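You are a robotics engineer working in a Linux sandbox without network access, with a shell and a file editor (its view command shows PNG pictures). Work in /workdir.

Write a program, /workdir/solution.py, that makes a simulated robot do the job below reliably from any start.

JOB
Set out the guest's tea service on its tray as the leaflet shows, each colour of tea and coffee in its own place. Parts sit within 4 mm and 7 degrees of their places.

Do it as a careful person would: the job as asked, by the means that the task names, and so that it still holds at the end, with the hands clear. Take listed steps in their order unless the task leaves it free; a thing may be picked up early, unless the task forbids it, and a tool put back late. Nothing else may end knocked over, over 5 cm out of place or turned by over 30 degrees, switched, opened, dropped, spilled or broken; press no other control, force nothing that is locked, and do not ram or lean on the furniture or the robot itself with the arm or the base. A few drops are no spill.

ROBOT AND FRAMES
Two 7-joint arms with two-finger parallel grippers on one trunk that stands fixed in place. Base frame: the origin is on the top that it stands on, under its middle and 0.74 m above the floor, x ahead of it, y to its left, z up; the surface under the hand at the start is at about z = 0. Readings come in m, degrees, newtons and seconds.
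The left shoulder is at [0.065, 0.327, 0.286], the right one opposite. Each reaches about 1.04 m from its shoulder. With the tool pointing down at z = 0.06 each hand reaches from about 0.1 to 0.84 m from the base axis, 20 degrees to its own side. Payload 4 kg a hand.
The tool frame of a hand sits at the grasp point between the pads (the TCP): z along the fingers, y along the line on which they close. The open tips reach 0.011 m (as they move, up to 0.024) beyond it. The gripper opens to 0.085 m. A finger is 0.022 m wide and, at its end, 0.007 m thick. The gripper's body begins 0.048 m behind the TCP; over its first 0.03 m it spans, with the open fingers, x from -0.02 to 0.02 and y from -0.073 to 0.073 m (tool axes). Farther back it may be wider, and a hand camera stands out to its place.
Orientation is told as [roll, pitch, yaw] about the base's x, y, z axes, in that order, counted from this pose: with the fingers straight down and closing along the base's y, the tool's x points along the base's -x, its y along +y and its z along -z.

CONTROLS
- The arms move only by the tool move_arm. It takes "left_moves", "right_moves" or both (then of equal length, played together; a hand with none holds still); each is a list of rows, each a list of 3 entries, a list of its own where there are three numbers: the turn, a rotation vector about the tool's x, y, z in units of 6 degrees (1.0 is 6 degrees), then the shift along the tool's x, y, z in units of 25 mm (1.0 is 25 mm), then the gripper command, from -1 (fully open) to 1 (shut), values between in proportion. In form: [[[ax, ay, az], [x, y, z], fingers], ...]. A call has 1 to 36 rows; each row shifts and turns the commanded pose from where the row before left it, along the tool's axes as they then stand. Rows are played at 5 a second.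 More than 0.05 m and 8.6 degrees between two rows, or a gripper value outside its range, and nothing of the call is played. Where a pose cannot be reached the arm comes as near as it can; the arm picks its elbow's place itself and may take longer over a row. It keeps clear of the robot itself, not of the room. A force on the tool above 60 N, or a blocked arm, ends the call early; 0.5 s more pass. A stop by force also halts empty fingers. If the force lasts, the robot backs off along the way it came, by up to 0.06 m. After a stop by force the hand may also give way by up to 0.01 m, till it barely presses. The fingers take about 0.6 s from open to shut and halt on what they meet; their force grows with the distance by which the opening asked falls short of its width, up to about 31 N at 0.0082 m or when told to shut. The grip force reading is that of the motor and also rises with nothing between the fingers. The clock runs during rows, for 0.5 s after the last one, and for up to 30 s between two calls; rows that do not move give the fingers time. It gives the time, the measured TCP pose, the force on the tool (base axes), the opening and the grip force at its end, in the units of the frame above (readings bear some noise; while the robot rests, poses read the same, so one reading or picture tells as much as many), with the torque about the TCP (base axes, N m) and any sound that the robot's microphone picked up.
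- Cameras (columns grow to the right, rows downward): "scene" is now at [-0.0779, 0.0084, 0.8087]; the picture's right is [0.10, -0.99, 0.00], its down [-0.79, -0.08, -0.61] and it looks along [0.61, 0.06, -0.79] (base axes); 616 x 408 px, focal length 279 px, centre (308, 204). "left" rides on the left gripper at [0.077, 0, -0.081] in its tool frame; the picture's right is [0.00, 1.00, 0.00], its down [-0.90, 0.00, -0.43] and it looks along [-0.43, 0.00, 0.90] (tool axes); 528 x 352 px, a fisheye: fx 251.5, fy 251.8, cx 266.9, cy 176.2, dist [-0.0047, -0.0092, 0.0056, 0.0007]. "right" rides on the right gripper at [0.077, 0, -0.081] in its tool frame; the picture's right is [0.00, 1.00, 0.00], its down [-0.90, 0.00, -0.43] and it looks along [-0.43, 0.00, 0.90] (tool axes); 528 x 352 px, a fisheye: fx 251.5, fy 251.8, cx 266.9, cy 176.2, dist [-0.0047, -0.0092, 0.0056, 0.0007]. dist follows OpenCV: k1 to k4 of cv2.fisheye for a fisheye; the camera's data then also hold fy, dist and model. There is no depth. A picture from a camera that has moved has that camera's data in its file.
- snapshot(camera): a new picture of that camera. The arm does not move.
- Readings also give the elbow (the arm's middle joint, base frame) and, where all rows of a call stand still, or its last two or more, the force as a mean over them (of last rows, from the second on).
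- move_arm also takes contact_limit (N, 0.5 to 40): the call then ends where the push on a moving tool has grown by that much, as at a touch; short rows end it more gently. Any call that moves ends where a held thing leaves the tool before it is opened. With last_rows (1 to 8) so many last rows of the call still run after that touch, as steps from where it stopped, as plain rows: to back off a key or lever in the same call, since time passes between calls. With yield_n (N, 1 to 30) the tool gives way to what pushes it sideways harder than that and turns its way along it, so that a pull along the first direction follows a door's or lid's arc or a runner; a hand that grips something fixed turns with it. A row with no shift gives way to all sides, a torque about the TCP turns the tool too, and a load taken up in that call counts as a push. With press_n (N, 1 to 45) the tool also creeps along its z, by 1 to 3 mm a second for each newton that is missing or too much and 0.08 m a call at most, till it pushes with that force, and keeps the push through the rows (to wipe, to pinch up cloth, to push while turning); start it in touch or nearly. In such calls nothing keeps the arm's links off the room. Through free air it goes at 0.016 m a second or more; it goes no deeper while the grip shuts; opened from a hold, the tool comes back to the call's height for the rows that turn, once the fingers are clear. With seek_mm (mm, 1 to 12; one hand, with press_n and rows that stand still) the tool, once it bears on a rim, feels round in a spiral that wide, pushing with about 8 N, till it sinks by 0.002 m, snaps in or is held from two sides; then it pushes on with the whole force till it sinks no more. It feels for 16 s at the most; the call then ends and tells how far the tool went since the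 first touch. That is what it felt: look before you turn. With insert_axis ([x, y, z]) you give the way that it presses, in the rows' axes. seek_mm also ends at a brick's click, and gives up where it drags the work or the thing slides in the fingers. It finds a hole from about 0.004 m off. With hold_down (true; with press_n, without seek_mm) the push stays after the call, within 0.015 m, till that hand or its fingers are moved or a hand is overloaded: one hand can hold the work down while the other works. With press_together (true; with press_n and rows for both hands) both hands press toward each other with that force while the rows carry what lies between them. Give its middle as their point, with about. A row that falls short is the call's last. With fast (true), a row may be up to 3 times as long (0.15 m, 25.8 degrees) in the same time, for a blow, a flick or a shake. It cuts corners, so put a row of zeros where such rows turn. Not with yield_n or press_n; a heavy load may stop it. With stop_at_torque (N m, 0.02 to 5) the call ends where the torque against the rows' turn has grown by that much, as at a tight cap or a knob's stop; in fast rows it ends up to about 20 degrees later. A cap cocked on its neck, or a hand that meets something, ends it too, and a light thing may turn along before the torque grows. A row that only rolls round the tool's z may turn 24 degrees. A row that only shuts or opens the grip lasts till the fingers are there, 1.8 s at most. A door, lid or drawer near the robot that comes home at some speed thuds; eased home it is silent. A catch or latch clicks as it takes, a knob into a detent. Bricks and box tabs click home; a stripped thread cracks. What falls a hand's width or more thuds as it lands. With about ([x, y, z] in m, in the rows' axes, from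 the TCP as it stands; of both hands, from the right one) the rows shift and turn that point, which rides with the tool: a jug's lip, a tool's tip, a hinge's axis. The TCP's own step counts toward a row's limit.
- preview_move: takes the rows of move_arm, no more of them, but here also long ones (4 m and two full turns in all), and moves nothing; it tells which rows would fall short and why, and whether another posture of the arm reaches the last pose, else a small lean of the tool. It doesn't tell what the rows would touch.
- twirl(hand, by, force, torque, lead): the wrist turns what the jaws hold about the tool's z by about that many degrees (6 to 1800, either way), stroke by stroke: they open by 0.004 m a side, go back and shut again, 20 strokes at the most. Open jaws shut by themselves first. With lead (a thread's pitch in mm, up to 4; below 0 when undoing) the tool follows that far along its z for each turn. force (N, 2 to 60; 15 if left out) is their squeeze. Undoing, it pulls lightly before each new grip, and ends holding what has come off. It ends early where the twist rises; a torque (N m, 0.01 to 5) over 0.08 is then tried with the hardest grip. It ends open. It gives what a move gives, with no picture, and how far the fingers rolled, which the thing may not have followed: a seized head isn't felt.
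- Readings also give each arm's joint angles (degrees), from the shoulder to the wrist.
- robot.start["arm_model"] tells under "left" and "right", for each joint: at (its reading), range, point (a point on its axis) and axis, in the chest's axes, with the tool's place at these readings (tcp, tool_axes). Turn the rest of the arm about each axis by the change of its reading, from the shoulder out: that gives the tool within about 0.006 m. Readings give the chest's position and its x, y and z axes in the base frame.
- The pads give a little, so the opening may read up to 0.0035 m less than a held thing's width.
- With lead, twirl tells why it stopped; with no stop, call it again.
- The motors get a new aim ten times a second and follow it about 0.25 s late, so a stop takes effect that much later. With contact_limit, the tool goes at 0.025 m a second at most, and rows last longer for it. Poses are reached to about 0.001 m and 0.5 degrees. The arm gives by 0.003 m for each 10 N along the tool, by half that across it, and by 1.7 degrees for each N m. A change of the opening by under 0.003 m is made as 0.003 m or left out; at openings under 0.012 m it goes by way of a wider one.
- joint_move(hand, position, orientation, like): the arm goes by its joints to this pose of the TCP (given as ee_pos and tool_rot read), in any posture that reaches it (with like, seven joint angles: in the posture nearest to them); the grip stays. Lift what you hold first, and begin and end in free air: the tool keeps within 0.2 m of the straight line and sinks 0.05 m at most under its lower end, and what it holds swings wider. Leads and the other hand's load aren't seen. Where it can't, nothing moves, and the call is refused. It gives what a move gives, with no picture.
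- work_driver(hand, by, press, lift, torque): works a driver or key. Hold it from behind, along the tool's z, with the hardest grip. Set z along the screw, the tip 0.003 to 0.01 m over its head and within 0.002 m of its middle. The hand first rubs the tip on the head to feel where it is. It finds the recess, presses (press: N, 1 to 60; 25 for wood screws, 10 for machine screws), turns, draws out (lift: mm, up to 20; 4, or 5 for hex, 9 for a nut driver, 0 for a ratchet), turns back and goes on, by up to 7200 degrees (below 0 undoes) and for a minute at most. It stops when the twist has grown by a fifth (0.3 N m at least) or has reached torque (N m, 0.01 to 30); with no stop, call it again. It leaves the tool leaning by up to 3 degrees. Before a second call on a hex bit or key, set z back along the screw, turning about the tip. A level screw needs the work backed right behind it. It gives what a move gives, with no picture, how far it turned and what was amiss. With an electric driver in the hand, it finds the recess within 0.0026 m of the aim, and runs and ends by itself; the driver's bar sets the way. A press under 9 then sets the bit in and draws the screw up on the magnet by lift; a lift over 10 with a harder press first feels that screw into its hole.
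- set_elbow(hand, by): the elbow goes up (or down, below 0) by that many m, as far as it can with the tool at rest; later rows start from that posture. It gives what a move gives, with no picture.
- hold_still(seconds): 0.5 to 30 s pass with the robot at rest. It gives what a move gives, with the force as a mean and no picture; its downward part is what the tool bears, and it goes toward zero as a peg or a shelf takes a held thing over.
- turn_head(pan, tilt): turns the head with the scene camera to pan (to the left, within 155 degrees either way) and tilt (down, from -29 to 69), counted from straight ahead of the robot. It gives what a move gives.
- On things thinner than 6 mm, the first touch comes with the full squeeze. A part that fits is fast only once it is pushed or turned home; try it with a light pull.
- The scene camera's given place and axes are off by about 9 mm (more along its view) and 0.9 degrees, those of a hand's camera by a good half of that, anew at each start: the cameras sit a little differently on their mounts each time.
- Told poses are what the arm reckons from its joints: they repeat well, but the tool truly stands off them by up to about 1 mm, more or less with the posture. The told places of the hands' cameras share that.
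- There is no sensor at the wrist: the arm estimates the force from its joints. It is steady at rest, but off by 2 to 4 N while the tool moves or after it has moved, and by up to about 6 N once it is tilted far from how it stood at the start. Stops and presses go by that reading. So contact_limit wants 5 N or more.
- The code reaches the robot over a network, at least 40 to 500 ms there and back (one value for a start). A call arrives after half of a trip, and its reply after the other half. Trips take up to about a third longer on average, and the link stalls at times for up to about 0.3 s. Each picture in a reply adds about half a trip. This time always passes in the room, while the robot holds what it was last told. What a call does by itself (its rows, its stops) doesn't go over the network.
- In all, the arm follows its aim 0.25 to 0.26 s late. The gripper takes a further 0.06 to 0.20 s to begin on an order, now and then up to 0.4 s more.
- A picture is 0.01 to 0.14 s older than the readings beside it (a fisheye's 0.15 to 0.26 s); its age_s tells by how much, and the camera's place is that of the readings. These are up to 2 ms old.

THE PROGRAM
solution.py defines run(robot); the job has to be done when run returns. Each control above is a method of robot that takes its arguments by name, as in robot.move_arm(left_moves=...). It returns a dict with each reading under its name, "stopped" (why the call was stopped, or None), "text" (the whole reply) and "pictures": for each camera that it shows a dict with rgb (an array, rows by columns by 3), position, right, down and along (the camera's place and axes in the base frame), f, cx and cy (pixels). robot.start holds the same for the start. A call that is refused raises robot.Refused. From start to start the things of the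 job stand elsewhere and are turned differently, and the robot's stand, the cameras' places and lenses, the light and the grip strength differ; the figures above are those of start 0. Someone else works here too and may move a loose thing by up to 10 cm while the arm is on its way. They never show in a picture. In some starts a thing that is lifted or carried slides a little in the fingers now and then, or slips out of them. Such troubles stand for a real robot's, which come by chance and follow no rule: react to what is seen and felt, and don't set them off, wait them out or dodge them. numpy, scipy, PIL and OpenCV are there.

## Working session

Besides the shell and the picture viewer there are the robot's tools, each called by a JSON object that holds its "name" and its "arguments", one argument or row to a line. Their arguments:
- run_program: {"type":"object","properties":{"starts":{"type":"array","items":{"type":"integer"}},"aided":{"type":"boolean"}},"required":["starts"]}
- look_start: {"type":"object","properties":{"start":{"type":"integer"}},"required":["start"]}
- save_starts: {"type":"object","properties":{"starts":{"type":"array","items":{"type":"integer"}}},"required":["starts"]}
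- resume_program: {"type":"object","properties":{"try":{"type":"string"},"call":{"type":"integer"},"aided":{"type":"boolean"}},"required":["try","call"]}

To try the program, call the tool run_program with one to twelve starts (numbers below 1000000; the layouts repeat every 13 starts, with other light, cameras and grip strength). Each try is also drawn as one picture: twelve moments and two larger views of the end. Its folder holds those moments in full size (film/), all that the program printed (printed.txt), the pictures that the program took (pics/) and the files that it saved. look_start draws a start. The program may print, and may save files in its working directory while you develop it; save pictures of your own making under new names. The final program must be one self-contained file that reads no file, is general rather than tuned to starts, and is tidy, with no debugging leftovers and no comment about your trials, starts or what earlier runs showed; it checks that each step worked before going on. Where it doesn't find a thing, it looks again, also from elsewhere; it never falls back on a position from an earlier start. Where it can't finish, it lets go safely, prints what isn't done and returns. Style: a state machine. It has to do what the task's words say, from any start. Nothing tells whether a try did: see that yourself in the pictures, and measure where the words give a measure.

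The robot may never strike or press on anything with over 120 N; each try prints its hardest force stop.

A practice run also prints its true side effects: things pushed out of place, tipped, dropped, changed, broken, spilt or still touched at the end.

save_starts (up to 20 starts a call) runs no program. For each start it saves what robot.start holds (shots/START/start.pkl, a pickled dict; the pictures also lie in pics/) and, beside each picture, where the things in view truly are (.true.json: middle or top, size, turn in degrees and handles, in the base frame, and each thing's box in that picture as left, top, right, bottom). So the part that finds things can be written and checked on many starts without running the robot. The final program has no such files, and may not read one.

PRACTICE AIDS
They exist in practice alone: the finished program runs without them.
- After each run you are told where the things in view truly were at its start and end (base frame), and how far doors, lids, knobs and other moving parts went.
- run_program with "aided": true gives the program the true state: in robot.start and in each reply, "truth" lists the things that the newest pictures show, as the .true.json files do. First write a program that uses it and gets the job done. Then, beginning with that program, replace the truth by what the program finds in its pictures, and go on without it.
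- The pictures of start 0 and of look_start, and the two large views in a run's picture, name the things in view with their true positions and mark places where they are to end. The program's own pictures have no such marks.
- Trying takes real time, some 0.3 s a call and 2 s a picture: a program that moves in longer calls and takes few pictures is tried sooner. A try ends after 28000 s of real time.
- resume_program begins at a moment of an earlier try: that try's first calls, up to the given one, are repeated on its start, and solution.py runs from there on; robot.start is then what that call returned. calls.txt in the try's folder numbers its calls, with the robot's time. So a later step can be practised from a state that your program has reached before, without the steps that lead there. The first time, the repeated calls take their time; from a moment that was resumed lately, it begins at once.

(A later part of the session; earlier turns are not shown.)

```bash
cd /workdir && cat src/d_vision.py src/e_parts.py
```

```text
# --------------------------------------------------------------------------- pictures

TONES = np.array([[1 / 3, 1.4, -0.6], [1 / 3, -1.4, -0.6], [1 / 3, 0.0, 1.2]], np.float32)
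POCKET_HUE = np.array([0.065, -0.115])


@dataclass(frozen=True)
class Hue:
    """A colour: its palest and deepest tint as (log r/g, log b/g), and the spread about them.

    light: the brightness, as a share of a picture's usual one, that rules the colour out, and that fully suits it."""

    pale: tuple
    deep: tuple
    spread: float
    light: tuple = (-1.0, 0.0)


WHITE = Hue((0.0, 0.02), (0.0, -0.02), 0.028, light=(0.3, 0.55))


def doubled(normals):
    """Directions with their angles doubled, so that opposite ones agree."""
    return np.c_[normals[:, 0] ** 2 - normals[:, 1] ** 2, 2 * normals[:, 0] * normals[:, 1]]


def told_camera(picture):
    """A camera's pose as its picture tells it: x to the right, y down, z along the view."""
    axes = np.array([picture[name] for name in ("right", "down", "along")], float)
    return Pose(picture["position"], Rotation.from_matrix(axes.T).as_matrix())


class View:
    """A picture of a hand camera. That rides on the arm's tool, so its pose is taken from there."""

    def __init__(self, picture, arm):
        rgb = np.asarray(picture["rgb"], np.float32)
        self.focal = np.array([picture["f"], picture.get("fy", picture["f"])])
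        self.centre = np.array([picture["cx"], picture["cy"]])
        self.dist = picture["dist"] if picture.get("model") == "fisheye" else None
        self.tool, self.opening, self.cast = arm.pose, arm.opening, arm.cast
        self.tones = cv2.GaussianBlur(rgb, (0, 0), 0.7) @ TONES
        self.place(self.tool @ arm.mount, rough=not arm.calibrated)
        dx, dy = (cv2.Sobel(self.tones, cv2.CV_32F, *order) / 8 for order in ((1, 0), (0, 1)))
        energy = (dx * dx + dy * dy).sum(axis=2)
        grain = float(np.sqrt(np.median(energy[60:260, 120:400])))
        floor = (1.5 * grain + 0.015 * self.tones[..., 0]) ** 2
        flow = np.dstack([(dx * dx - dy * dy).sum(axis=2), 2 * (dx * dy).sum(axis=2)])
        self.flow = cv2.GaussianBlur(flow / (energy + floor)[..., None], (0, 0), 0.8)
        soft = cv2.GaussianBlur(rgb, (0, 0), 1.2)
        logs = np.log(soft + 6)
        self.chroma, self.glare = logs[..., ::2] - logs[..., 1:2], soft.min(axis=2) > 225

    def likeness(self, hue, cells=...):
        """How like the hue the pixels are, from 0 to 1."""
        pale, deep, cast, (poor, good) = np.float32([hue.pale, hue.deep, self.cast, hue.light])
        apart = (self.chroma[cells] - cast) * ~self.glare[cells][..., None] - pale
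        apart -= np.clip(apart @ (deep - pale) / np.sum((deep - pale) ** 2), 0, 1)[..., None] * (deep - pale)
        light = self.tones[..., 0][cells] / self.usual_light
        return (np.exp(-0.5 * (apart[..., 0] ** 2 + apart[..., 1] ** 2) / hue.spread ** 2)
                * np.clip((light - poor) / (good - poor), 0, 1))

    def place(self, camera, rough=False):
        """Sets the camera's pose, and with it the pixels that the fingers and the picture's border block."""
        self.eye, self.axes = camera.p, camera.R.T
        height, width = self.tones.shape[:2]
        blocked = np.ones((height, width), np.uint8)
        blocked[4:-4, 4:-4] = 0
        if self.dist is not None:
            rows, columns = np.ogrid[:height, :width]
            blocked[np.hypot(columns - self.centre[0], rows - self.centre[1]) > self.focal[0]] = 1
        fingers, size = np.zeros_like(blocked), 37 if rough else 9
        for slabs in hand(round(self.opening / MM)).pieces[:4]:
            for corners in self.project(self.tool(slabs.corners)):
                cv2.fillConvexPoly(fingers, cv2.convexHull(corners.round().astype(np.int32)), 1)
        self.blocked = (blocked | cv2.dilate(fingers, np.ones((size, size), np.uint8))).astype(bool)
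        self.usual_light = np.median(self.tones[..., 0][~self.blocked])

    def project(self, points):
        local = (np.asarray(points) - self.eye) @ self.axes.T
        if self.dist is None:
            return self.centre + self.focal * local[..., :2] / np.maximum(local[..., 2:], 1e-3)
        side = np.maximum(np.hypot(local[..., 0], local[..., 1]), 1e-12)
        angle = np.arctan2(side, local[..., 2]).clip(max=1.4)
        bent = angle * np.polyval([*self.dist[::-1], 1.0], angle * angle)
        return self.centre + self.focal * local[..., :2] * (bent / side)[..., None]

    def cells(self, pixels):
        """Row and column of each pixel, kept inside the picture."""
        height, width = self.blocked.shape
        return ((pixels[..., 1] + 0.5).astype(int).clip(0, height - 1),
                (pixels[..., 0] + 0.5).astype(int).clip(0, width - 1))

    def sees(self, points):
        return ~self.blocked[self.cells(self.project(points))]

    def trace(self, points, tangents):
        """Where edge points show, their normals there, and the pixels they move across per metre of shift."""
        pixels = self.project(points)
        slopes = (self.project(points[:, None] + 1e-5 * np.eye(3)) - pixels[:, None]) / 1e-5
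        normals = unit(np.einsum("nk,nki->ni", tangents, slopes))[:, ::-1] * [-1, 1]
        return pixels, normals, np.einsum("nki,ni->nk", slopes, normals)

    def nearest_edges(self, pixels, normals, span, two_toned=False, masked=True):
        """The offset along each normal to the best edge within span pixels, and whether there is one.

        With two_toned, only edges count that get darker along the normal; with masked, none on the fingers."""
        steps = np.arange(-span - 1.5, span + 1.6, 0.5)
        grid = (pixels[:, None] + normals[:, None] * steps[:, None]).astype(np.float32)
        tones = cv2.remap(self.tones, grid[..., 0], grid[..., 1], cv2.INTER_CUBIC)
        change = tones[:, :-2] - tones[:, 2:]
        strength = change[..., 0] if two_toned else np.linalg.norm(change, axis=2)
        before, here, after = strength[:, :-2], strength[:, 1:-1], strength[:, 2:]
        steps, grid = steps[2:-2], grid[:, 2:-2]
        cells = self.cells(grid)
        aligned = (self.flow[cells] * doubled(normals)[:, None]).sum(axis=2)
        merit = (np.sqrt(here.clip(0)) * (here >= before) * (here > after) * (aligned > 0.25)
                 * ~(self.blocked[cells] & masked) * np.exp(-0.8 * (steps / span) ** 2))
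        best, rows = merit.argmax(axis=1), np.arange(len(pixels))
        a, b, c = before[rows, best], here[rows, best], after[rows, best]
        return steps[best] + 0.25 * (a - c) / np.minimum(a - 2 * b + c, -1e-9), merit[rows, best] > 0


def unhidden(points, view, others):
    """Which of the points neither the fingers nor the others (pairs of solid and pose) hide."""
    seen = view.sees(points)
    for other, place in others:
        inverse = place.inverse
        seen[seen] = ~other.hides(inverse(points[seen]), inverse(view.eye), slack=-1 * MM)
    return seen


def visible_outline(solid, pose, view, others=()):
    """Points and tangents of the solid's edges that show in the view."""
    points, tangents = solid.outline(pose.inverse(view.eye))
    points, tangents = pose(points), tangents @ pose.R.T
    seen = unhidden(points, view, others)
    return points[seen], tangents[seen]


def agreement(solid, pose, view, shifts, most=70):
    """For each shift of the pose: the summed agreement of outline and picture, and how much of the outline shows."""
    points, tangents = solid.outline(pose.inverse(view.eye))
    pick = np.linspace(0, len(points) - 1, min(most, len(points))).astype(int)
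    points, tangents = pose(points[pick]), tangents[pick] @ pose.R.T
    _, normals, _ = view.trace(points, tangents)
    results = []
    for first in range(0, len(shifts), 500):
        cells = view.cells(view.project(points + shifts[first:first + 500, None]))
        seen = ~view.blocked[cells]
        fits = (view.flow[cells] * doubled(normals)).sum(axis=2)
        results.append([(fits * seen).mean(axis=1), seen.mean(axis=1)])
    return np.hstack(results)


def grid(half_x, half_y, step, heights=(0.0,)):
    xs, ys = (np.arange(-int(half / step), int(half / step) + 1) * step for half in (half_x, half_y))
    return np.array(list(itertools.product(xs, ys, heights)))


def robust_solve(J, offsets, scale, stiffness, drift, weights=1.0):
    """The step that best explains the offsets (pixels), held back toward where the unknowns began."""
    step = np.zeros(J.shape[1])
    for _ in range(5):
        w = weights / (1 + ((offsets - J @ step) / scale) ** 2)
        step = np.linalg.solve((J.T * w) @ J + np.diag(stiffness), (J.T * w) @ offsets - stiffness * drift)
    return step


@dataclass
class Fit:
    pose: Pose
    support: float
    count: int


def align(solid, pose, views, slack, spans=(4, 2.5, 1.5, 1.5), others=(), axes=np.eye(3), pivot=None, focus=None):
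    """Moves the solid until its outline lies on the pictures' edges.

    slack tells how freely it may shift along (mm) and turn about (degrees) the given axes, through pivot.
    With focus, edges near that point count most."""
    slack = np.maximum(np.r_[np.array(slack[:3]) * MM, np.radians(slack[3:])], 1e-7)
    pivot = pose(solid.middle) if pivot is None else pivot
    drift, support, count = np.zeros(6), 0.0, 0
    for span in spans:
        rows, offsets, weights, count = [], [], [], 0
        for view in views:
            points, tangents = visible_outline(solid, pose, view, others)
            if len(points) < 5:
                continue
            pixels, normals, slopes = view.trace(points, tangents)
            offset, found = view.nearest_edges(pixels, normals, span, solid.two_toned)
            rows.append(np.c_[slopes @ axes, np.cross(points - pivot, slopes) @ axes][found])
            offsets.append(offset[found])
            distance = np.linalg.norm(points[found] - focus, axis=1) if focus is not None else 0 * offset[found]
            weights.append(1 / (1 + (distance / 0.07) ** 2))
            count += len(points)
        if not rows or sum(map(len, rows)) < 8:
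            return Fit(pose, 0.0, count)
        J, offsets = np.vstack(rows), np.concatenate(offsets)
        step = robust_solve(J, offsets, max(0.5, span / 3), 1 / slack ** 2, drift, np.concatenate(weights))
        support = float((np.abs(offsets - J @ step) < 1.0).sum() / count)
        pose = pose.turned(axes @ step[3:], pivot).shifted(axes @ step[:3])
        pivot, drift = pivot + axes @ step[:3], drift + step
    return Fit(pose, support, count)


def seek_tray(views, near, reach, spread):
    """The level pose, within reach (m, x and y) and spread (degrees) of near, at which the tray shows best."""
    distance = min(np.linalg.norm(view.eye - near.p) for view in views)
    shifts, guesses = grid(*reach, 0.003 + 0.004 * distance), []
    for yaw in range(-spread, spread + 1, 2 if distance < 0.6 else 4):
        pose = level(*near.p, near.yaw + yaw)
        scores = np.mean([agreement(TRAY, pose, view, shifts, 150)[0] for view in views], axis=0)
        guesses.append((scores.max(), pose.shifted(shifts[scores.argmax()])))
    return max(guesses, key=lambda pair: pair[0])


def calibrate(views, mount, tray, known):
    """Refines a hand camera's pose in the tool's frame from pictures of the tray and the open pads.

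    The tray's pose is refined with it, unless that is known."""
    drift = np.zeros(9)
    stiffness = 1 / np.r_[[8 * MM] * 3, [0.015] * 3, [0.05 * MM if known else 1.0] * 3] ** 2
    for span, on_pads in ((12, 0), (12, 0), (9, 0), (7, 0), (5, 0), (3, 0), (3, 6), (3, 4), (2, 2.5), (1.5, 2), (1.5, 1.5)):
        rows, offsets, count = [], [], 0
        for view in views:
            outlines = [(*visible_outline(TRAY, tray, view), span, True),
                        (view.tool(PAD_EDGES[0]), PAD_EDGES[1] @ view.tool.R.T, on_pads, False)]
            for points, tangents, reach, of_tray in outlines:
                if len(points) < 5 or not reach:
                    continue
                pixels, normals, slopes = view.trace(points, tangents)
                offset, found = view.nearest_edges(pixels, normals, reach, True, masked=of_tray)
                moved = np.c_[slopes[:, :2], np.cross(points - tray.p, slopes)[:, 2]] * of_tray
                rows.append(np.c_[-slopes @ view.axes.T, -np.cross(points - view.eye, slopes) @ view.axes.T, moved][found])
                offsets.append(offset[found])
                count += len(points)
        if count < 100:
            return mount, Fit(tray, 0.0, count)
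        J, offsets = np.vstack(rows), np.concatenate(offsets)
        step = robust_solve(J, offsets, max(0.5, span / 4, on_pads / 3), stiffness, drift)
        mount, drift = mount @ Pose(step[:3], turn(step[3:6])), drift + step
        tray = tray.turned(step[8] * EZ, tray.p).shifted([*step[6:8], 0])
        for view in views:
            view.place(view.tool @ mount)
    return mount, Fit(tray, float((np.abs(offsets - J @ step) < 1.0).sum() / count), count)


def colour_cast(views, tray):
    """A camera's colour cast, from the pale floors of the tray's pockets."""
    centres = SAUCER_POCKETS + [(row, column) for row in CAPSULE_ROWS.values() for column in CAPSULE_COLUMNS]
    points = tray(np.vstack([circle(6, FLOOR, MM, centre)[0] for centre in centres]))
    samples = [view.chroma[view.cells(view.project(points[view.sees(points)]))] for view in views]
    return np.median(np.vstack(samples), axis=0) - POCKET_HUE


# --------------------------------------------------------------------------- the parts and their places

PITCHES = (0, 10, -10, 20, -20, *range(30, 136, 15), *range(-30, -136, -15))
ALL_ROUND = tuple(range(-180, 180, 15))


@dataclass(frozen=True)
class Hold:
    """How the jaws take a part, in mm and degrees in the part's frame.

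    The finger tips pass one of the spots by one of the depths and to one of the sides. The jaws close along y (along z
    if endwise), turned by one of the yaws, and lean about that line by one of the pitches. With feel, the tips first
    touch down."""

    width: float
    squeeze: float
    spots: tuple
    depths: tuple
    yaws: tuple = (0,)
    pitches: tuple = PITCHES
    sides: tuple = (0,)
    endwise: bool = False
    feel: bool = False


@dataclass(frozen=True, eq=False)
class Kind:
    """A sort of part.

    fold: in how many turns about its upright axis it looks the same (0 for round).
    lying: the tilts at which it rests when it has fallen over, and rolls: its turns about its own axis then.
    body: the part without its handle."""

    name: str
    solid: Solid
    hue: Hue
    fold: int
    lying: tuple = ()
    holds: tuple = ()
    body: Solid = None
    rolls: tuple = (0, 180)

    @property
    def thin(self):
        """Whether the part is a thin plate, which stands only in its holder or its slot."""
        return any(hold.width < 6 for hold in self.holds)

    @property
    def turns(self):
        return [Pose(R=about(EZ, yaw)) for yaw in range(0, 360, 360 // (self.fold or 24))]


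BY_SIDES = (Hold(37.4, 4.5, ((0, 0, 46),), (10, 7, 4)),)
BY_WAIST = (Hold(28.4, 4.5, ((0, 0, 15),), (6, 3, 0)),)

LOWER = Kind("lower divider", LOWER_DIVIDER, Hue((0.14, -0.28), (0.2, -0.6), 0.06), 2, (90,),
             (Hold(3, 3, ((0, 0, 24),), (8,)),))
UPPER = Kind("upper divider", UPPER_DIVIDER, Hue((0.3, 0.06), (0.7, 0.02), 0.07), 2, (90,),
             (Hold(3, 3, ((20, 0, 30), (-20, 0, 30)), (10,)),))
BREAKFAST = Kind("breakfast tea", CARTON, Hue((0.65, -0.06), (1.1, -0.08), 0.08), 4, (90,), BY_SIDES)
MINT = Kind("mint tea", CARTON, Hue((-0.35, -0.29), (-0.6, -0.5), 0.07), 4, (90,), BY_SIDES)
CAMOMILE = Kind("camomile tea", CARTON, Hue((0.13, -0.72), (0.17, -1.15), 0.07), 4, (90,), BY_SIDES)
BERRY = Kind("berry tea", CARTON, Hue((0.23, 0.4), (0.42, 0.7), 0.07), 4, (90,), BY_SIDES)
MILK = Kind("milk pot", MILK_POT, Hue((0.0, 0.0), (-0.05, 0.09), 0.035), 0, (79, 180),
            (Hold(36.4, 4.0, ((0, 0, 25.5),), (13, 9, 6)),))
TEAL = Kind("teal capsule", CAPSULE, Hue((-0.7, 0.03), (-2.6, 0.1), 0.14), 0, (102,), BY_WAIST)
GOLD = Kind("gold capsule", CAPSULE, Hue((0.12, -0.42), (0.25, -1.1), 0.09), 0, (102,), BY_WAIST)
WELCOME = Kind("welcome card", CARD, Hue((0.0, -0.04), (0.025, -0.085), 0.022), 2, (90,),
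               (Hold(4, 4, ((0, 0, 72),), (12,)),))
WATER = Kind("water bottle", BOTTLE, Hue((-0.22, 0.17), (-0.36, 0.25), 0.03), 0, (90,),
             (Hold(29, 12, ((0, 0, 125.5),), (11,), pitches=(0, 10, -10, 20, -20)),
              Hold(50.4, 9, ((0, 0, 55), (0, 0, 70)), (10,), pitches=(45, -45, 60, -60, 75, -75, 90, -90))))
PLATE = Kind("saucer", SAUCER, WHITE, 0, (),
             (Hold(34, 9, ((0, 34.5, 12), (0, -34.5, 12)), (2,), pitches=(0,), feel=True),))
COFFEE_CUP = Kind("cup", CUP, WHITE, 1, (86,),
                  (Hold(56, 9, ((0, 0, 48), (0, 0, 36), (0, 0, 26)), (16, 8, 4), yaws=ALL_ROUND),
                   Hold(56, 9, ((0, 0, 28),), (8,), (0, 180), ALL_ROUND, sides=(17, -17), endwise=True)),
                  CUP_BODY, (50, -50))

DIVIDERS = (LOWER, UPPER)

# Things of the room that are no part of the job, and have to be left alone.
BYSTANDERS = [Kind("case", CASE, Hue((-0.06, -0.19), (-0.11, -0.28), 0.04), 2),
              Kind("booklet", BOOKLET, Hue((0.0, 0.0), (0.03, -0.07), 0.025, light=(1.0, 1.2)), 2),
              Kind("beaker", BEAKER, Hue((0.0, 0.05), (0.02, -0.03), 0.06, light=(0.7, 0.45)), 0)]


@dataclass(eq=False)
class Thing:
    """A part where it was seen last; studied once it has been looked at there from all sides."""

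    kind: Kind
    pose: Pose
    merit: float = 0.0
    studied: bool = False

    @property
    def fallen(self):
        return self.pose.tilt > 35

    @property
    def upright(self):
        return self.pose.tilt < 9

    @property
    def middle(self):
        return self.pose(self.kind.solid.middle)

    @property
    def shape(self):
        return self.kind.solid, self.pose


@dataclass(frozen=True, eq=False)
class Place:
    """Where a part belongs, in mm and degrees in the tray's frame.

    entry is how deep the part goes in, and leeway how far short of that it may stop and still count as in.
    drops are the heights from which it may be let go there."""

    kind: Kind
    at: tuple
    yaw: float
    entry: float
    leeway: float = 2.2
    drops: tuple = (0,)

    def on(self, tray):
        return tray @ level(*np.array(self.at) * MM, self.yaw)

    def holds(self, thing, tray):
        """Whether the part sits in this place."""
        off = self.on(tray).inverse @ thing.pose
        return (thing.kind is self.kind and np.hypot(*off.p[:2]) < 4 * MM and abs(off.p[2]) < 3 * MM and off.tilt < 6
                and (not self.kind.fold or abs(wrap(off.yaw, 360 / self.kind.fold)) < 6))


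def carton_place(kind, x, y):
    return Place(kind, (BOX[0] + 24.2 * x, BOX[1] + 24.2 * y, 8), 0, 40, 20, drops=(0, 3, 6))


LEAFLET_STEPS = [
    Place(LOWER, (*BOX, 8), 90, 26, 4),
    Place(UPPER, (*BOX, 8), 0, 32, 4),
    carton_place(BREAKFAST, -1, -1), carton_place(MINT, -1, 1),
    carton_place(CAMOMILE, 1, -1), carton_place(BERRY, 1, 1),
    *(Place(kind, (CAPSULE_ROWS[kind.name], column, 7), 0, 8)
      for kind in (MILK, TEAL, GOLD) for column in CAPSULE_COLUMNS),
    *(Place(WATER, (*pocket, 7), 0, 20, 10) for pocket in BOTTLE_POCKETS),
    Place(WELCOME, (*CARD_SLOT, 7.5), 90, 20, 10),
    *(Place(PLATE, (*pocket, 7), 0, 8) for pocket in SAUCER_POCKETS),
    *(Place(COFFEE_CUP, (*pocket, 16), 90, 5) for pocket in SAUCER_POCKETS),
]
```

```bash
cd /workdir && cat src/f_finding.py
```

```text
# --------------------------------------------------------------------------- the table and what stands on it

CELL = 3 * MM
TILE = 0.05
TABLE_HUE = Hue((0.055, -0.085), (0.08, -0.125), 0.02)
MAT_HUE = Hue((-0.11, 0.11), (-0.16, 0.15), 0.025)


def tints(views, points, hue, blur=1.0):
    """For each view and point: how like the hue the picture is there, and how much that view counts."""
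    likeness, weights = [], []
    for view in views:
        at = view.cells(view.project(points))
        likeness.append(cv2.GaussianBlur(view.likeness(hue), (0, 0), blur)[at])
        weights.append(np.float32(~view.blocked[at] / np.linalg.norm(points - view.eye, axis=1) ** 2))
    return np.array(likeness), np.array(weights)


def mean_tint(views, points, hue, blur=1.0):
    likeness, weights = tints(views, points, hue, blur)
    return (likeness * weights).sum(axis=0) / (weights.sum(axis=0) + 1)


def clearance(points, shapes, enough=0.03):
    """The least distance from the points to the shapes (pairs of solid and pose), up to enough."""
    least = enough
    for solid, pose in shapes:
        near = points[np.linalg.norm(points - pose(solid.middle), axis=1) < solid.reach + least]
        if len(near):
            least = min(least, solid.distance(pose.inverse(near)).min())
    return least


class Table:
    """What stays put: the top, the tray, the mats, the leaflet, and things that are no part of the job."""

    def __init__(self, tray, views):
        self.tray = tray
        self.frame = tray @ Pose([-0.45, -0.7, 0])
        self.size = (250, 440)
        self.cells = self.frame(np.array(list(np.ndindex(*self.size, 1))) * CELL)
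        self.leaflet = self.find_leaflet(views)
        self.mats = self.find_mats(views)
        self.holders = []
        taken = self.under([(TRAY, tray), *self.mats], 6 * MM)
        bare = self.opened(mean_tint(views, self.cells, TABLE_HUE) > 0.5) | taken
        labels, _ = ndimage.label(bare)
        self.top = np.zeros(self.size, bool)
        self.top[ndimage.find_objects(labels)[labels[self.index(tray.p)] - 1]] = True
        local = self.leaflet.inverse(self.cells)
        self.behind_leaflet = ((local[:, 2] < 0) & (np.abs(local[:, 1]) < 0.216)).reshape(self.size)
        self.clutter = np.zeros((0, 3))

    def index(self, points):
        at = np.round(self.frame.inverse(points)[..., :2] / CELL).astype(int)
        return at[..., 0].clip(0, self.size[0] - 1), at[..., 1].clip(0, self.size[1] - 1)

    def opened(self, mask, size=3):
        return ndimage.binary_opening(mask.reshape(self.size), np.ones((size, size)))

    def under(self, shapes, margin):
        """The cells that the shapes stand over."""
        mask = np.zeros(self.size, np.uint8)
        for solid, pose in shapes:
            cv2.fillConvexPoly(mask, cv2.convexHull(np.c_[self.index(pose(solid.skin))[::-1]].astype(np.int32)), 1)
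        return ndimage.distance_transform_edt(mask == 0) * CELL <= margin

    def find_leaflet(self, views):
        shifts, best = grid(0.07, 0.1, 4 * MM), []
        for yaw in np.arange(-12, 12.1, 1.2):
            pose = self.tray @ Pose([-0.19, 0, 8 * MM], about(EZ, yaw) @ about(EY, 59))
            fits, seen = np.sum([agreement(LEAFLET, pose, view, shifts, 80) for view in views], axis=0)
            score = fits / (seen + 0.2)
            best.append((score.max(), pose.shifted(shifts[score.argmax()])))
        score, pose = max(best, key=lambda pair: pair[0])
        if score < 0.2:
            raise Trouble("the leaflet's stand was not found")
        return align(LEAFLET, pose, views, (10, 10, 0, 0, 0, 3)).pose

    def find_mats(self, views):
        labels, count = ndimage.label(self.opened(mean_tint(views, self.cells + EZ * MAT, MAT_HUE) > 0.4))
        patches = [self.cells[labels.ravel() == label] for label in range(1, count + 1)]
        mats = []
        for side in (-1, 1):
            own = [patch for patch in patches
                   if len(patch) > 150 and 0.15 < side * self.tray.inverse(patch.mean(axis=0))[1] < 0.46]
            if own:
                centre, size, yaw = cv2.minAreaRect(np.vstack(own)[:, :2].astype(np.float32))
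                x, y = (np.array(size) + CELL) / 2 / MM
                mats.append((Solid(Block((-x, -y, 0), (x, y, MAT / MM))), level(*centre, 0, yaw)))
        return mats

    def map_clutter(self, views, things):
        """Notes where things stand that are no part of the job, from the colour of the top."""
        bare = np.zeros(len(self.cells), bool)
        for hue, z in ((TABLE_HUE, 0.0), (MAT_HUE, MAT)):
            likeness, weights = tints(views, self.cells + EZ * z, hue)
            bare |= ((likeness > 0.3) & (weights > 0)).any(axis=0)
        known = self.under([(TRAY, self.tray), *self.mats, *(thing.shape for thing in things)], 12 * MM)
        strange = (~bare & (weights > 0).any(axis=0)).reshape(self.size) & ~known & ~self.behind_leaflet
        strange = self.opened(strange & ndimage.binary_erosion(self.top, iterations=5), 5)
        spread = np.indices(self.size).sum(axis=0) % 2 == 0
        self.clutter = np.vstack([self.cells[(strange & spread).ravel()] + EZ * z for z in (0.02, 0.04, 0.06, 0.08)])

    def inside_mat(self, points):
        """How far the points lie inside a mat's border; below zero outside."""
        return np.max([np.full(len(points), -1.0)] + [(mat.pieces[0].half - np.abs(pose.inverse(points)))[:, :2].min(axis=1)
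                                                      for mat, pose in self.mats], axis=0)

    def on_tray(self, point):
        return bool((np.abs(self.tray.inverse(point)) < TRAY.pieces[0].half)[:2].all())

    def supports(self, points):
        """The lowest and the highest level at which a part may stand at each of the points."""
        local, inside = self.tray.inverse(points), self.inside_mat(points)
        deck = np.max([(np.abs(local - piece.middle) < piece.half)[:, :2].all(axis=1) * 2 * piece.half[2]
                       for piece in TRAY.pieces], axis=0)
        return np.c_[np.where(deck > 0, 7.5 * MM, MAT * (inside > 6 * MM)), np.maximum(deck, MAT * (inside > -0.02))]

    @property
    def shapes(self):
        return [(TRAY, self.tray), (LEAFLET_STAND, self.leaflet), *self.mats, *self.holders]


# --------------------------------------------------------------------------- finding the parts

def best_views(views, point, most=3):
    """The views that show a point best, each with a weight."""
    weighed = [(view.eye[2] ** 0.5 / np.linalg.norm(view.eye - point) ** 2.5, view) for view in views
               if view.sees(point + grid(0.02, 0.02, 0.02)).mean() > 0.3]
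    weighed = sorted(weighed, key=lambda pair: -pair[0])[:most]
    return [(weight / weighed[0][0], view) for weight, view in weighed]


def edge_fits(solid, pose, view, others=()):
    """How well each visible point of the outline lies on an edge of the picture, from -1 to 1."""
    points, tangents = visible_outline(solid, pose, view, others)
    if len(points) < 3:
        return np.zeros(0)
    pixels, normals, _ = view.trace(points, tangents)
    return (view.flow[view.cells(pixels)] * doubled(normals)).sum(axis=1)


def evidence(kind, pose, views, others=()):
    """How well the pictures bear out the part at this pose: its edges, its colour, and how much of it shows."""
    edges = colour = shown = tinted = 0.0
    for weight, view in best_views(views, pose(kind.solid.middle)):
        fits = edge_fits(kind.solid, pose, view, others)
        share = weight / len(kind.solid.outline(pose.inverse(view.eye))[0])
        edges, shown = edges + share * fits.sum(), shown + share * len(fits)
        core = pose(kind.solid.core)
        core = core[unhidden(core, view, others)]
        colour += weight * view.likeness(kind.hue, view.cells(view.project(core))).sum()
        tinted += weight * len(core)
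    return edges / (shown + 0.05), colour / (tinted + 2), shown


def merit(kind, pose, views, others=()):
    """One figure for the evidence. Colour counts less with a cup, whose inside may lie in deep shade."""
    edges, colour, shown = evidence(kind, pose, views, others)
    return edges * min(1.0, (0.8 if kind.body else 0.5) + colour / 0.7) if shown > 0.2 else 0.0


def stances(kind, fallen):
    """The ways a part may be turned, standing or lying."""
    step = np.degrees(4.5 * MM / kind.solid.reach)
    if fallen:
        return [about(EZ, yaw) @ about(EY, tilt) @ about(EZ, 90) for tilt in kind.lying
                for yaw in (np.arange(0, 360, 1.4 * step) if tilt < 180 else [0])]
    return [about(EZ, yaw) for yaw in (np.arange(0, 360 / kind.fold, step) if kind.fold > 1 else [0])]


def rest_height(solid, R):
    return -(solid.skin @ R[2]).min()


def suspects(kind, fallen, cells, views, table):
    """The poses at which the part's outline and colour best match the pictures, best first."""
    body, turns = kind.body or kind.solid, stances(kind, fallen)
    if kind.thin and not fallen:
        cells = cells[table.inside_mat(cells) > 0.01]
    if not turns or not len(cells):
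        return []
    floors = table.supports(cells)
    height = rest_height(body, turns[0]) + body.core.mean(axis=0) @ turns[0][2]
    middles = cells + EZ * (floors.mean(axis=1) + height)[:, None]
    tint = mean_tint(views, middles, kind.hue, blur=2.0)
    chosen = np.flatnonzero(tint > 0.18)
    keys = np.floor(cells[chosen, :2] / TILE) @ [1000, 1]
    tiles = sorted((chosen[keys == key] for key in np.unique(keys)), key=lambda tile: -np.sort(tint[tile])[-30:].sum())
    found = []
    for tile in tiles[:200 if len(turns) == 1 else 20]:
        twice = tile[floors[tile, 1] > floors[tile, 0]]
        spots = np.vstack([cells[tile] + EZ * floors[tile, :1], cells[twice] + EZ * floors[twice, 1:]])
        centre, seeing, best = spots.mean(axis=0), best_views(views, middles[tile].mean(axis=0)), []
        for R in turns:
            pose = Pose(centre - R @ body.middle * [1, 1, 0] + EZ * rest_height(body, R), R)
            total, shown = np.zeros(len(spots)), 0.25
            for weight, view in seeing:
                fits, seen = agreement(body, pose, view, spots - centre, most=50)
                total, shown = total + weight * fits, shown + weight * seen
            score = total / shown + 0.2 * tint[np.r_[tile, twice]]
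            best.append((score.max(), pose.shifted(spots[score.argmax()] - centre)))
        found += sorted(best, key=lambda pair: -pair[0])[:2 if fallen else 1]
    return [pose for _, pose in sorted(found, key=lambda pair: -pair[0])]


def with_handle(pose, views):
    """Turns a cup about its axis to where the pictures show its handle: by its edges, and as white beside the cup."""
    def score(turned):
        total = 0.0
        for view in views:
            rod = turned(HANDLE.pieces[0].points)
            rod = rod[unhidden(rod + 0.1 * unit(rod - view.eye), view, [(CUP_BODY, pose)])]
            total += (edge_fits(HANDLE, turned, view, [(CUP_BODY, pose)]) - 0.2).sum()
            total += 0.6 * (view.likeness(WHITE, view.cells(view.project(rod))) - 0.5).sum()
        return total

    turns = [pose @ Pose(R=about(EZ, spin)) for spin in range(0, 360, 5)]
    return max((turned for turned in turns if turned(HANDLE.skin)[:, 2].min() > -6 * MM), key=score, default=pose)


def right_way_up(thing, views):
    """A carton's pose, turned over if need be: its pale labels sit a little nearer to its top than to its foot."""
    def colour_under_labels(pose):
        total = 0.0
        for view, turned in itertools.product(views, thing.kind.turns):
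            face = pose @ turned
            points = face(np.array([(19, y, z) for y in range(-12, 13, 4) for z in (14.5, 16)]) * MM)
            if unit(view.eye - points[0]) @ face.R[:, 0] > 0.4:
                total += view.likeness(thing.kind.hue, view.cells(view.project(points[view.sees(points)]))).sum()
        return total

    return max(thing.pose, thing.pose.turned(thing.pose.R[:, 0] * np.pi, thing.middle), key=colour_under_labels)


def afloat(solid, pose, table):
    """How far the part's lowest point lies over the levels at which it may rest there, or under them."""
    skin = pose(solid.skin)
    lowest = skin[skin[:, 2].argmin()]
    low, high = table.supports(lowest[None])[0]
    return lowest[2] - np.clip(lowest[2], low, low if 5 < pose.tilt < 35 and not table.on_tray(lowest) else high)


def settle(kind, pose, views, table, others=(), spans=(4, 2.5, 1.5, 1.5)):
    """Fits a part to the pictures: level on what is under it, unless a tilted pose is clearly better."""
    solid = kind.solid
    views = [view for _, view in best_views(views, pose(solid.middle))]
    spin = 6 if kind.fold else 0
    starts, fits = [pose], []
    if pose.tilt < 35:
        middle = pose(solid.middle)
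        floors = table.supports(middle[None])[0]
        for floor in set(floors):
            flat = level(*middle[:2], floor, pose.yaw) @ Pose(-solid.middle * [1, 1, 0])
            flat = align(solid, flat, views, (6, 6, 0, 0, 0, spin), spans, others).pose
            fits.append((merit(kind, flat, views, others) * 1.06, flat))
        if floors[0] < floors[1] and not kind.thin:
            flat = max(fits, key=lambda pair: pair[0])[1]
            for yaw in range(0, 360, 45):
                astride = flat.turned(about(EZ, yaw) @ EX * (floors[1] - floors[0]) / solid.reach * 0.7, flat(solid.middle))
                astride = astride.at_height(floors[0] + rest_height(solid, astride.R))
                starts.append(align(solid, astride, views, (6, 6, 0, 0, 0, 0), spans, others).pose)
    for start in starts:
        free = align(solid, start, views, (6, 6, 4, 10, 10, spin), spans if start is pose else spans[-3:], others,
                     axes=start.R).pose
        doubt = np.clip(15 * (abs(afloat(solid, free, table)) - 2 * MM), 0, 0.12)
        fits.append((merit(kind, free, views, others) * (1 - doubt), free))
    score, pose = max(fits, key=lambda pair: pair[0])
    return Thing(kind, pose, score)


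def seated(place, tray, views, others, favour=0.06):
    """The part with its foot in its place, where it may lean a little: a list of one, if the pictures show it there."""
    kind, fits = place.kind, []
    views = [view for _, view in best_views(views, place.on(tray).p)]
    for lean in (0, -2.5, 2.5) if kind is WELCOME else (0,):
        start = place.on(tray) @ Pose(R=about(EX, lean))
        slack = (1.2, 1.2, 0.3, 1.5, 1.5, {0: 0, 2: 0.5}.get(kind.fold, 4))
        pose = align(kind.solid, start, views, slack, (5, 3, 1.5, 1.5), others, pivot=start.p).pose
        fits.append((merit(kind, pose, views, others), pose))
    score, pose = max(fits, key=lambda pair: pair[0])
    return [Thing(kind, pose, score * (1.06 + favour))] if score > 0.35 else []


def overlap(thing, other):
    """Whether two parts claim the same room."""
    apart = np.linalg.norm(thing.middle - other.middle)
    return apart < 0.015 or apart < 0.15 and any(
        clearance(a.pose(np.vstack([a.kind.solid.core, a.kind.solid.skin])), [b.shape]) < -1.2 * MM - 0.04 * apart
        for a, b in ((thing, other), (other, thing)))


def detect(wanted, views, table, known, near=None):
    """Looks in the views for the wanted parts (a list of kinds), clear of the known ones: standing, then lying."""
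    found, guesses = [], []
    for fallen, enough in ((False, 0.52), (True, 0.4)):
        missing = list(wanted)
        for thing in found:
            missing.remove(thing.kind)
        free = ndimage.binary_dilation(table.top, iterations=2) & ~table.behind_leaflet
        cells = table.cells[(free & ~table.under([thing.shape for thing in known + found], 0)).ravel()]
        if near is not None:
            cells = cells[np.linalg.norm((cells - near)[:, :2], axis=1) < 0.16]
        for kind in dict.fromkeys(missing):
            for pose in suspects(kind, fallen, cells, views, table)[:2 * missing.count(kind) + 3]:
                others = [thing.shape for thing in known + found if np.linalg.norm(thing.pose.p - pose.p) < 0.15]
                if kind.body:
                    seeing = [view for _, view in best_views(views, pose.p)]
                    pose = align(kind.body, pose, seeing, (6, 6, 3, 4, 4, 0), axes=pose.R).pose
                    pose = with_handle(pose, seeing)
                if merit(kind, pose, views, others) > 0.15:
                    guesses.append(settle(kind, pose, views, table, others))
        for guess in sorted(guesses, key=lambda thing: -thing.merit):
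            if guess.merit > enough and guess.kind in missing and not any(overlap(guess, other) for other in known + found):
                missing.remove(guess.kind)
                found.append(guess)
    return found


def in_hand(thing, held, view, keen):
    """The held part's pose in the tool's frame, from a picture.

    The part may have slid along the pads or swung about the line between them; keen takes any sign of that.
    A heavy part that was picked up from its side is likely to have swung."""
    kind, solid, pose, closing = thing.kind, thing.kind.solid, view.tool @ held, view.tool.R[:, 1]
    endwise = abs(closing @ pose.R[:, 2]) > 0.7
    upright = view.tool.R[:, 2] if endwise else pose.R[:, 2]
    axes, spin = np.c_[np.cross(closing, upright), closing, upright], 3 * (kind.fold == 1 and not endwise)
    most_doubt = 0.08 if thing.fallen and kind in (COFFEE_CUP, WATER) else 1.0

    def fitted(start, slack):
        fit = align(solid, start, [view], slack, (5, 3, 1.5, 1.5), axes=axes, pivot=start(solid.middle * EZ))
        return merit(kind, fit.pose, [view]) + 0.1 * np.log(fit.count + 1), fit.pose

    if kind.thin:
        return held
    steady = fitted(pose, (1.0, 0.5, 0, 0, 0, spin))
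    shifts, starts = grid(0.014, 0.014, 0.002)[:, :2] @ view.tool.R[:, ::2].T, [pose]
    for swing in range(-60, 61, 4):
        swung = pose.turned(closing * np.radians(swing), view.tool(EZ * 0.01))
        fits, seen = agreement(solid, swung, view, shifts)
        starts.append(swung.shifted(shifts[(fits / (seen + 0.4) - 3 * np.linalg.norm(shifts, axis=1)).argmax()]))
    choices = [(steady[0] + 0.06 * (not keen), steady[1])]
    for start in starts:
        score, slid = fitted(start, (3, 0.4, 4, 0, 6, spin))
        moved = slid.apart(pose, solid.core)
        choices.append((score - min(6 * moved + (moved / 0.035) ** 2, most_doubt), slid))
    return view.tool.inverse @ max(choices, key=lambda pair: pair[0])[1]
```

```bash
cd /workdir && cat src/g_planning.py
```

```text
# --------------------------------------------------------------------------- planning

ROOMY = 6 * MM
LIFT = 0.07


def inside_box(points, low, high):
    return points[((points > low) & (points < high)).all(axis=1)]


class Obstacles:
    """What a hand and its load have to keep clear of: known shapes, and points on other things."""

    def __init__(self, shapes, clutter):
        self.shapes, self.clutter = shapes, clutter
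        self.skins = [pose(solid.skin) for solid, pose in shapes]
        self.boxes = [(skin.min(axis=0), skin.max(axis=0)) for skin in self.skins]

    def gaps(self, solid, pose, enough):
        """The distances from the solid to the table and to each shape that is nearer than enough."""
        points, inverse = pose(solid.skin), pose.inverse
        low, high = points.min(axis=0) - enough, points.max(axis=0) + enough
        gaps = [points[:, 2].min()]
        for (other, place), skin, (least, most) in zip(self.shapes, self.skins, self.boxes):
            if (low < most).all() and (high > least).all():
                mine, theirs = inside_box(points, least - enough, most + enough), inside_box(skin, low, high)
                gaps.append(min(other.distance(place.inverse(mine)).min(initial=enough),
                                solid.distance(inverse(theirs)).min(initial=enough)))
        return np.minimum(gaps, enough)

    def crowding(self, solid, pose):
        """How much of the clutter is in the solid's way."""
        near = self.clutter[np.linalg.norm(self.clutter - pose(solid.middle), axis=1) < solid.reach]
        return np.clip(1 - solid.distance(pose.inverse(near)) / ROOMY, 0, 2).sum()

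    def clear(self, solid, pose, margin):
        return self.gaps(solid, pose, margin).min() >= margin


@lru_cache(maxsize=None)
def grips(kind):
    """The ways to hold the part: each a cost, a hold, and the tool's pose in the part's frame."""
    own, found = Obstacles([(kind.solid, Pose(EZ))], None), []
    for hold in kind.holds:
        for spot, depth, side, yaw, pitch in itertools.product(hold.spots, hold.depths, hold.sides, hold.yaws, hold.pitches):
            R = about(EX, 90 * hold.endwise) @ pointing(180 + yaw, pitch)
            grip = Pose((np.array(spot) + R @ [side, 0, depth - tip_reach(hold.width)]) * MM, R)
            if hold.feel or all(own.clear(hand(hold.width + gap, hold.width), grip.shifted(EZ), 2.5 * MM) for gap in (8, 16)):
                cost = 1.5 * kind.holds.index(hold) + 0.35 * hold.depths.index(depth) + 0.1 * hold.spots.index(spot)
                found.append((cost + (yaw / 160) ** 2 * (not hold.endwise), hold, grip))
    return found


def lean_cost(R):
    """What speaks against the tool's axes: its lean, and the slope of the line on which it closes."""
    lean, slope = angle_between(R[:, 2], -EZ), abs(np.degrees(np.arcsin(R[2, 1])))
    return (lean / 25) ** 2 + (slope / 14) ** 2 if lean < 70 and slope < 40 else np.inf


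def links_clear(arm, joints, obstacles):
    """Whether the arm's links keep well off everything at these joint angles."""
    points = arm.chain.forward(np.radians(joints))[1]
    links = np.vstack([np.linspace(points[a], points[b], 12) for a, b in ((1, 3), (3, 5), (5, 6))])
    return clearance(links, obstacles.shapes, 0.07) >= 0.07


def reach_cost(arm, tool, obstacles):
    """What speaks against the arm's posture at a pose of the tool, and the angle of its last joint there."""
    posture = arm.chain.posture(tool)
    if (posture is None or arm.chain.posture(tool.shifted(EZ * LIFT), margin=2) is None
            or not links_clear(arm, posture, obstacles)):
        return np.inf, 0.0
    stretched, straight_wrist = max(0, 35 - posture[3]) / 15, max(0, 15 - abs(posture[5])) / 10
    return stretched ** 2 + straight_wrist ** 2 + (posture[6] / 220) ** 4, posture[6]


@dataclass
class Stance:
    """One end of a move: the part's pose, the opening (mm) of the jaws around it and the angle of the last joint."""

    cost: float
    part: Pose
    opening: float
    wrist: float


def stances_at(arm, poses, grip, hold, obstacles, gaps, drops=(0,)):
    """The ways in which the arm can have the part at each of the poses; gaps maps a finger's gap to its cost."""
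    found = []
    for pose in poses:
        cost = lean_cost(pose.R @ grip.R)
        if cost < np.inf:
            reach, wrist = reach_cost(arm, pose @ grip, obstacles)
            cost += reach
        options = []
        for drop, (gap, extra) in itertools.product(drops, gaps.items()):
            extra += 0.12 * drop
            if cost == np.inf or options and min(option.cost for option in options) <= cost + extra:
                continue
            part, opening = pose.shifted(EZ * drop * MM), max(hold.width + 2 * gap, 13)
            jaws = hand(opening, hold.width)
            room = obstacles.gaps(jaws, part @ grip, ROOMY)
            if room.min() > -1 * MM and (abs(pose.R[2] @ grip.R[:, 1]) < 0.1 or all(
                    obstacles.clear(jaws, way_out(part @ grip, (part @ grip).p[2] + rise), 2 * MM) for rise in (0.02, 0.04))):
                extra += 4 * ((1 - room / ROOMY) ** 3).sum() + 8 * max(0.0, 0.5 - room.min() / MM)
                extra += 2 * np.log1p(obstacles.crowding(jaws, part @ grip))
                options.append(Stance(cost + extra, part, opening, wrist))
        found += sorted(options, key=lambda option: option.cost)[:1]
    return found


PICK_GAPS = {7: 0.0, 5: 0.2, 3: 0.8, 2: 1.6}
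RELEASE_GAPS = {5: 0.0, 3: 0.1, 1.7: 0.4}


@dataclass
class Plan:
    """How an arm brings a part to a place, or to a free spot if place is None.

    grip is the tool's pose in the part's frame, goal the part's pose when it is let go; openings are in mm."""

    cost: float
    arm: Arm
    thing: Thing
    hold: Hold
    grip: Pose
    goal: Pose
    taking: float
    leaving: float
    place: Place = None

    @property
    def entry(self):
        """Over how long a way down the part is guided at its goal."""
        return (self.place.entry if self.place else 12) * MM

    @property
    def leeway(self):
        return (self.place.leeway if self.place else 6) * MM

    @property
    def drop(self):
        return self.goal.p[2] - self.place.at[2] * MM if self.place else 0.0


def plan_move(thing, goals, place, arms, obstacles, limit=np.inf):
    """The cheapest way to bring the part to one of the goals, or None; arms maps each arm to the cost of using it."""
    kind, best = thing.kind, None
    starts = [thing.pose @ turned for turned in kind.turns]
    bounds = [(rank + min(lean_cost(start.R @ grip.R) for start in starts)
               + min(lean_cost(goal.R @ grip.R) for goal in goals) + extra, rank + extra, arm, hold, grip)
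              for rank, hold, grip in grips(kind) for arm, extra in arms.items()]
    for bound, cost, arm, hold, grip in sorted(bounds, key=lambda entry: entry[0]):
        if bound >= limit:
            break
        picks = stances_at(arm, starts, grip, hold, obstacles, PICK_GAPS)
        puts = picks and stances_at(arm, goals, grip, hold, obstacles, RELEASE_GAPS, place.drops if place else (0,))
        for pick, put in itertools.product(picks, puts):
            total = cost + pick.cost + put.cost + abs(pick.wrist - put.wrist) / 300
            if total < (best.cost if best else limit):
                turned = thing.pose.inverse @ pick.part
                best = Plan(total, arm, thing, hold, turned @ grip, put.part @ turned.inverse,
                            pick.opening, put.opening, place)
                limit = min(limit, 0.8 * total - 0.2)
    return best


def plan_put(plan, held, goals, place, obstacles):
    """The plan changed to the cheapest of the goals for a part that is already in the hand, or None."""
    arm, drops = plan.arm, place.drops if place else (0,)
    puts = stances_at(arm, goals, held.inverse, plan.hold, obstacles, RELEASE_GAPS, drops)
    put = min(puts, key=lambda stance: stance.cost + abs(stance.wrist - arm.joints[6]) / 100, default=None)
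    return put and replace(plan, goal=put.part, leaving=put.opening, place=place)


def free_spots(thing, table, shapes, count=3):
    """Level spots near the part that have the most room around them."""
    taken = table.under([(TRAY, table.tray), *table.holders, *shapes], 0) | table.behind_leaflet | ~table.top
    taken[table.index(table.clutter)] = True
    room = ndimage.distance_transform_edt(~taken).ravel() * CELL
    inside, size = table.inside_mat(table.cells), min(thing.kind.solid.reach, 0.05)
    score = np.minimum(room, 0.1) - 0.08 * np.linalg.norm(table.cells - thing.middle, axis=1)
    score[(room < size + 0.012) | (np.abs(inside) < size)] = -np.inf
    spots = []
    while len(spots) < count and score.max() > -np.inf:
        best = score.argmax()
        spots.append(table.cells[best] + EZ * MAT * (inside[best] > 0))
        score[np.linalg.norm(table.cells - spots[-1], axis=1) < 0.06] = -np.inf
    return spots


def resting(kind, spots, turns):
    """The part's poses on each of the spots, turned to each of the given axes."""
    return [Pose(spot - R @ kind.solid.middle * [1, 1, 0] + EZ * rest_height(kind.body or kind.solid, R), R)
            for spot in spots for R in turns]


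def standing_on(spots, kind):
    return resting(kind, spots, [about(EZ, yaw) for yaw in range(0, 360, 30)])


def lying_on(spots, kind):
    """Poses of the part on its side with its top toward the robot, from which it can be stood up."""
    return resting(kind, spots, [about(EZ, yaw) @ about(EY, kind.lying[0]) @ about(EZ, roll)
                                 for yaw in (150, 180, 210) for roll in kind.rolls])


def way_out(tool, height):
    """The tool's pose drawn up to a height, square to the line on which the jaws close."""
    up = EZ - tool.R[:, 1] * tool.R[2, 1]
    return tool.shifted(up * (height - tool.p[2]) / up[2])


def hover_route(arm, tool, obstacles):
    """Poses on either side of a grasp and then above it, as low as the open hand passes over everything."""
    behind = tool.shifted(-tool.R[:, 2] * 0.045)
    sides = [behind.shifted(tool.R[:, 1] * [1, 1, 0] * side) for side in (-0.04, 0.04)]
    for height in np.arange(tool.p[2] + 0.045, 0.3, 0.01):
        route = [arm.raised(pose, height) for pose in (*sides, way_out(tool, height))]
        passed = [Pose(point, tool.R) for a, b in zip(route, route[1:]) for point in np.linspace(a.p, b.p, 7)]
        if all(obstacles.clear(hand(85), pose, 0.015) and not obstacles.crowding(hand(85), pose) for pose in passed):
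            return route
    raise Trouble("there is no room for the hand over the part")


def roomiest(tool, obstacles, loads):
    """The tool's pose shifted a little sideways, away from what its loads brush against."""
    def crowded(shift):
        gaps = np.concatenate([obstacles.gaps(solid, tool.shifted(shift) @ held, 8 * MM) for solid, held in loads])
        return (8 * MM - gaps).sum() + 0.2 * np.linalg.norm(shift)

    return tool.shifted(min(grid(8 * MM, 8 * MM, 4 * MM), key=crowded))


def carrying_route(arm, goal, obstacles, loads):
    """Poses up, across and down to goal, as low as clears everything; loads are solids with their poses in the tool."""
    start = arm.aimed
    for height in np.arange(min(start.p[2], goal.p[2]), 0.5, 0.008):
        up, over = arm.raised(start, height), arm.raised(goal, height)
        across = [up, *arm.line(up, over, arm.joints, 0.015)[0]]
        if all(obstacles.clear(solid, pose @ held, 0.016) and not obstacles.crowding(solid, pose.shifted(-0.05 * EZ) @ held)
               for solid, held in loads for pose in across):
            return [start.at_height(min(up.p[2], start.p[2] + LIFT)), up, over,
                    goal.at_height(min(over.p[2], goal.p[2] + LIFT)), goal]
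    raise Trouble("there is no free way")


def viewpoint(arm, target, distance, side):
    """A pose from which the hand camera looks at target, the hand turned by about side from the line of the arm."""
    azimuth = heading(target - arm.chain.shoulder)
    choices = sorted((abs(tilt - 12) / 15 + abs(wrap(yaw - side)) / 40, tilt, yaw)
                     for tilt in (12, 0, 25, -15, -30) for yaw in range(0, 360, 15))
    for _, tilt, yaw in choices:
        R = pointing(azimuth + yaw, 25.5 - tilt)
        pose = Pose(target - R @ (CAMERA + distance * GAZE), R)
        pose = pose.at_height(max(pose.p[2], 0.33 if pose.p[0] < 0.42 else 0.2))
        if arm.chain.posture(pose, margin=8) is not None:
            return pose
    return None
```

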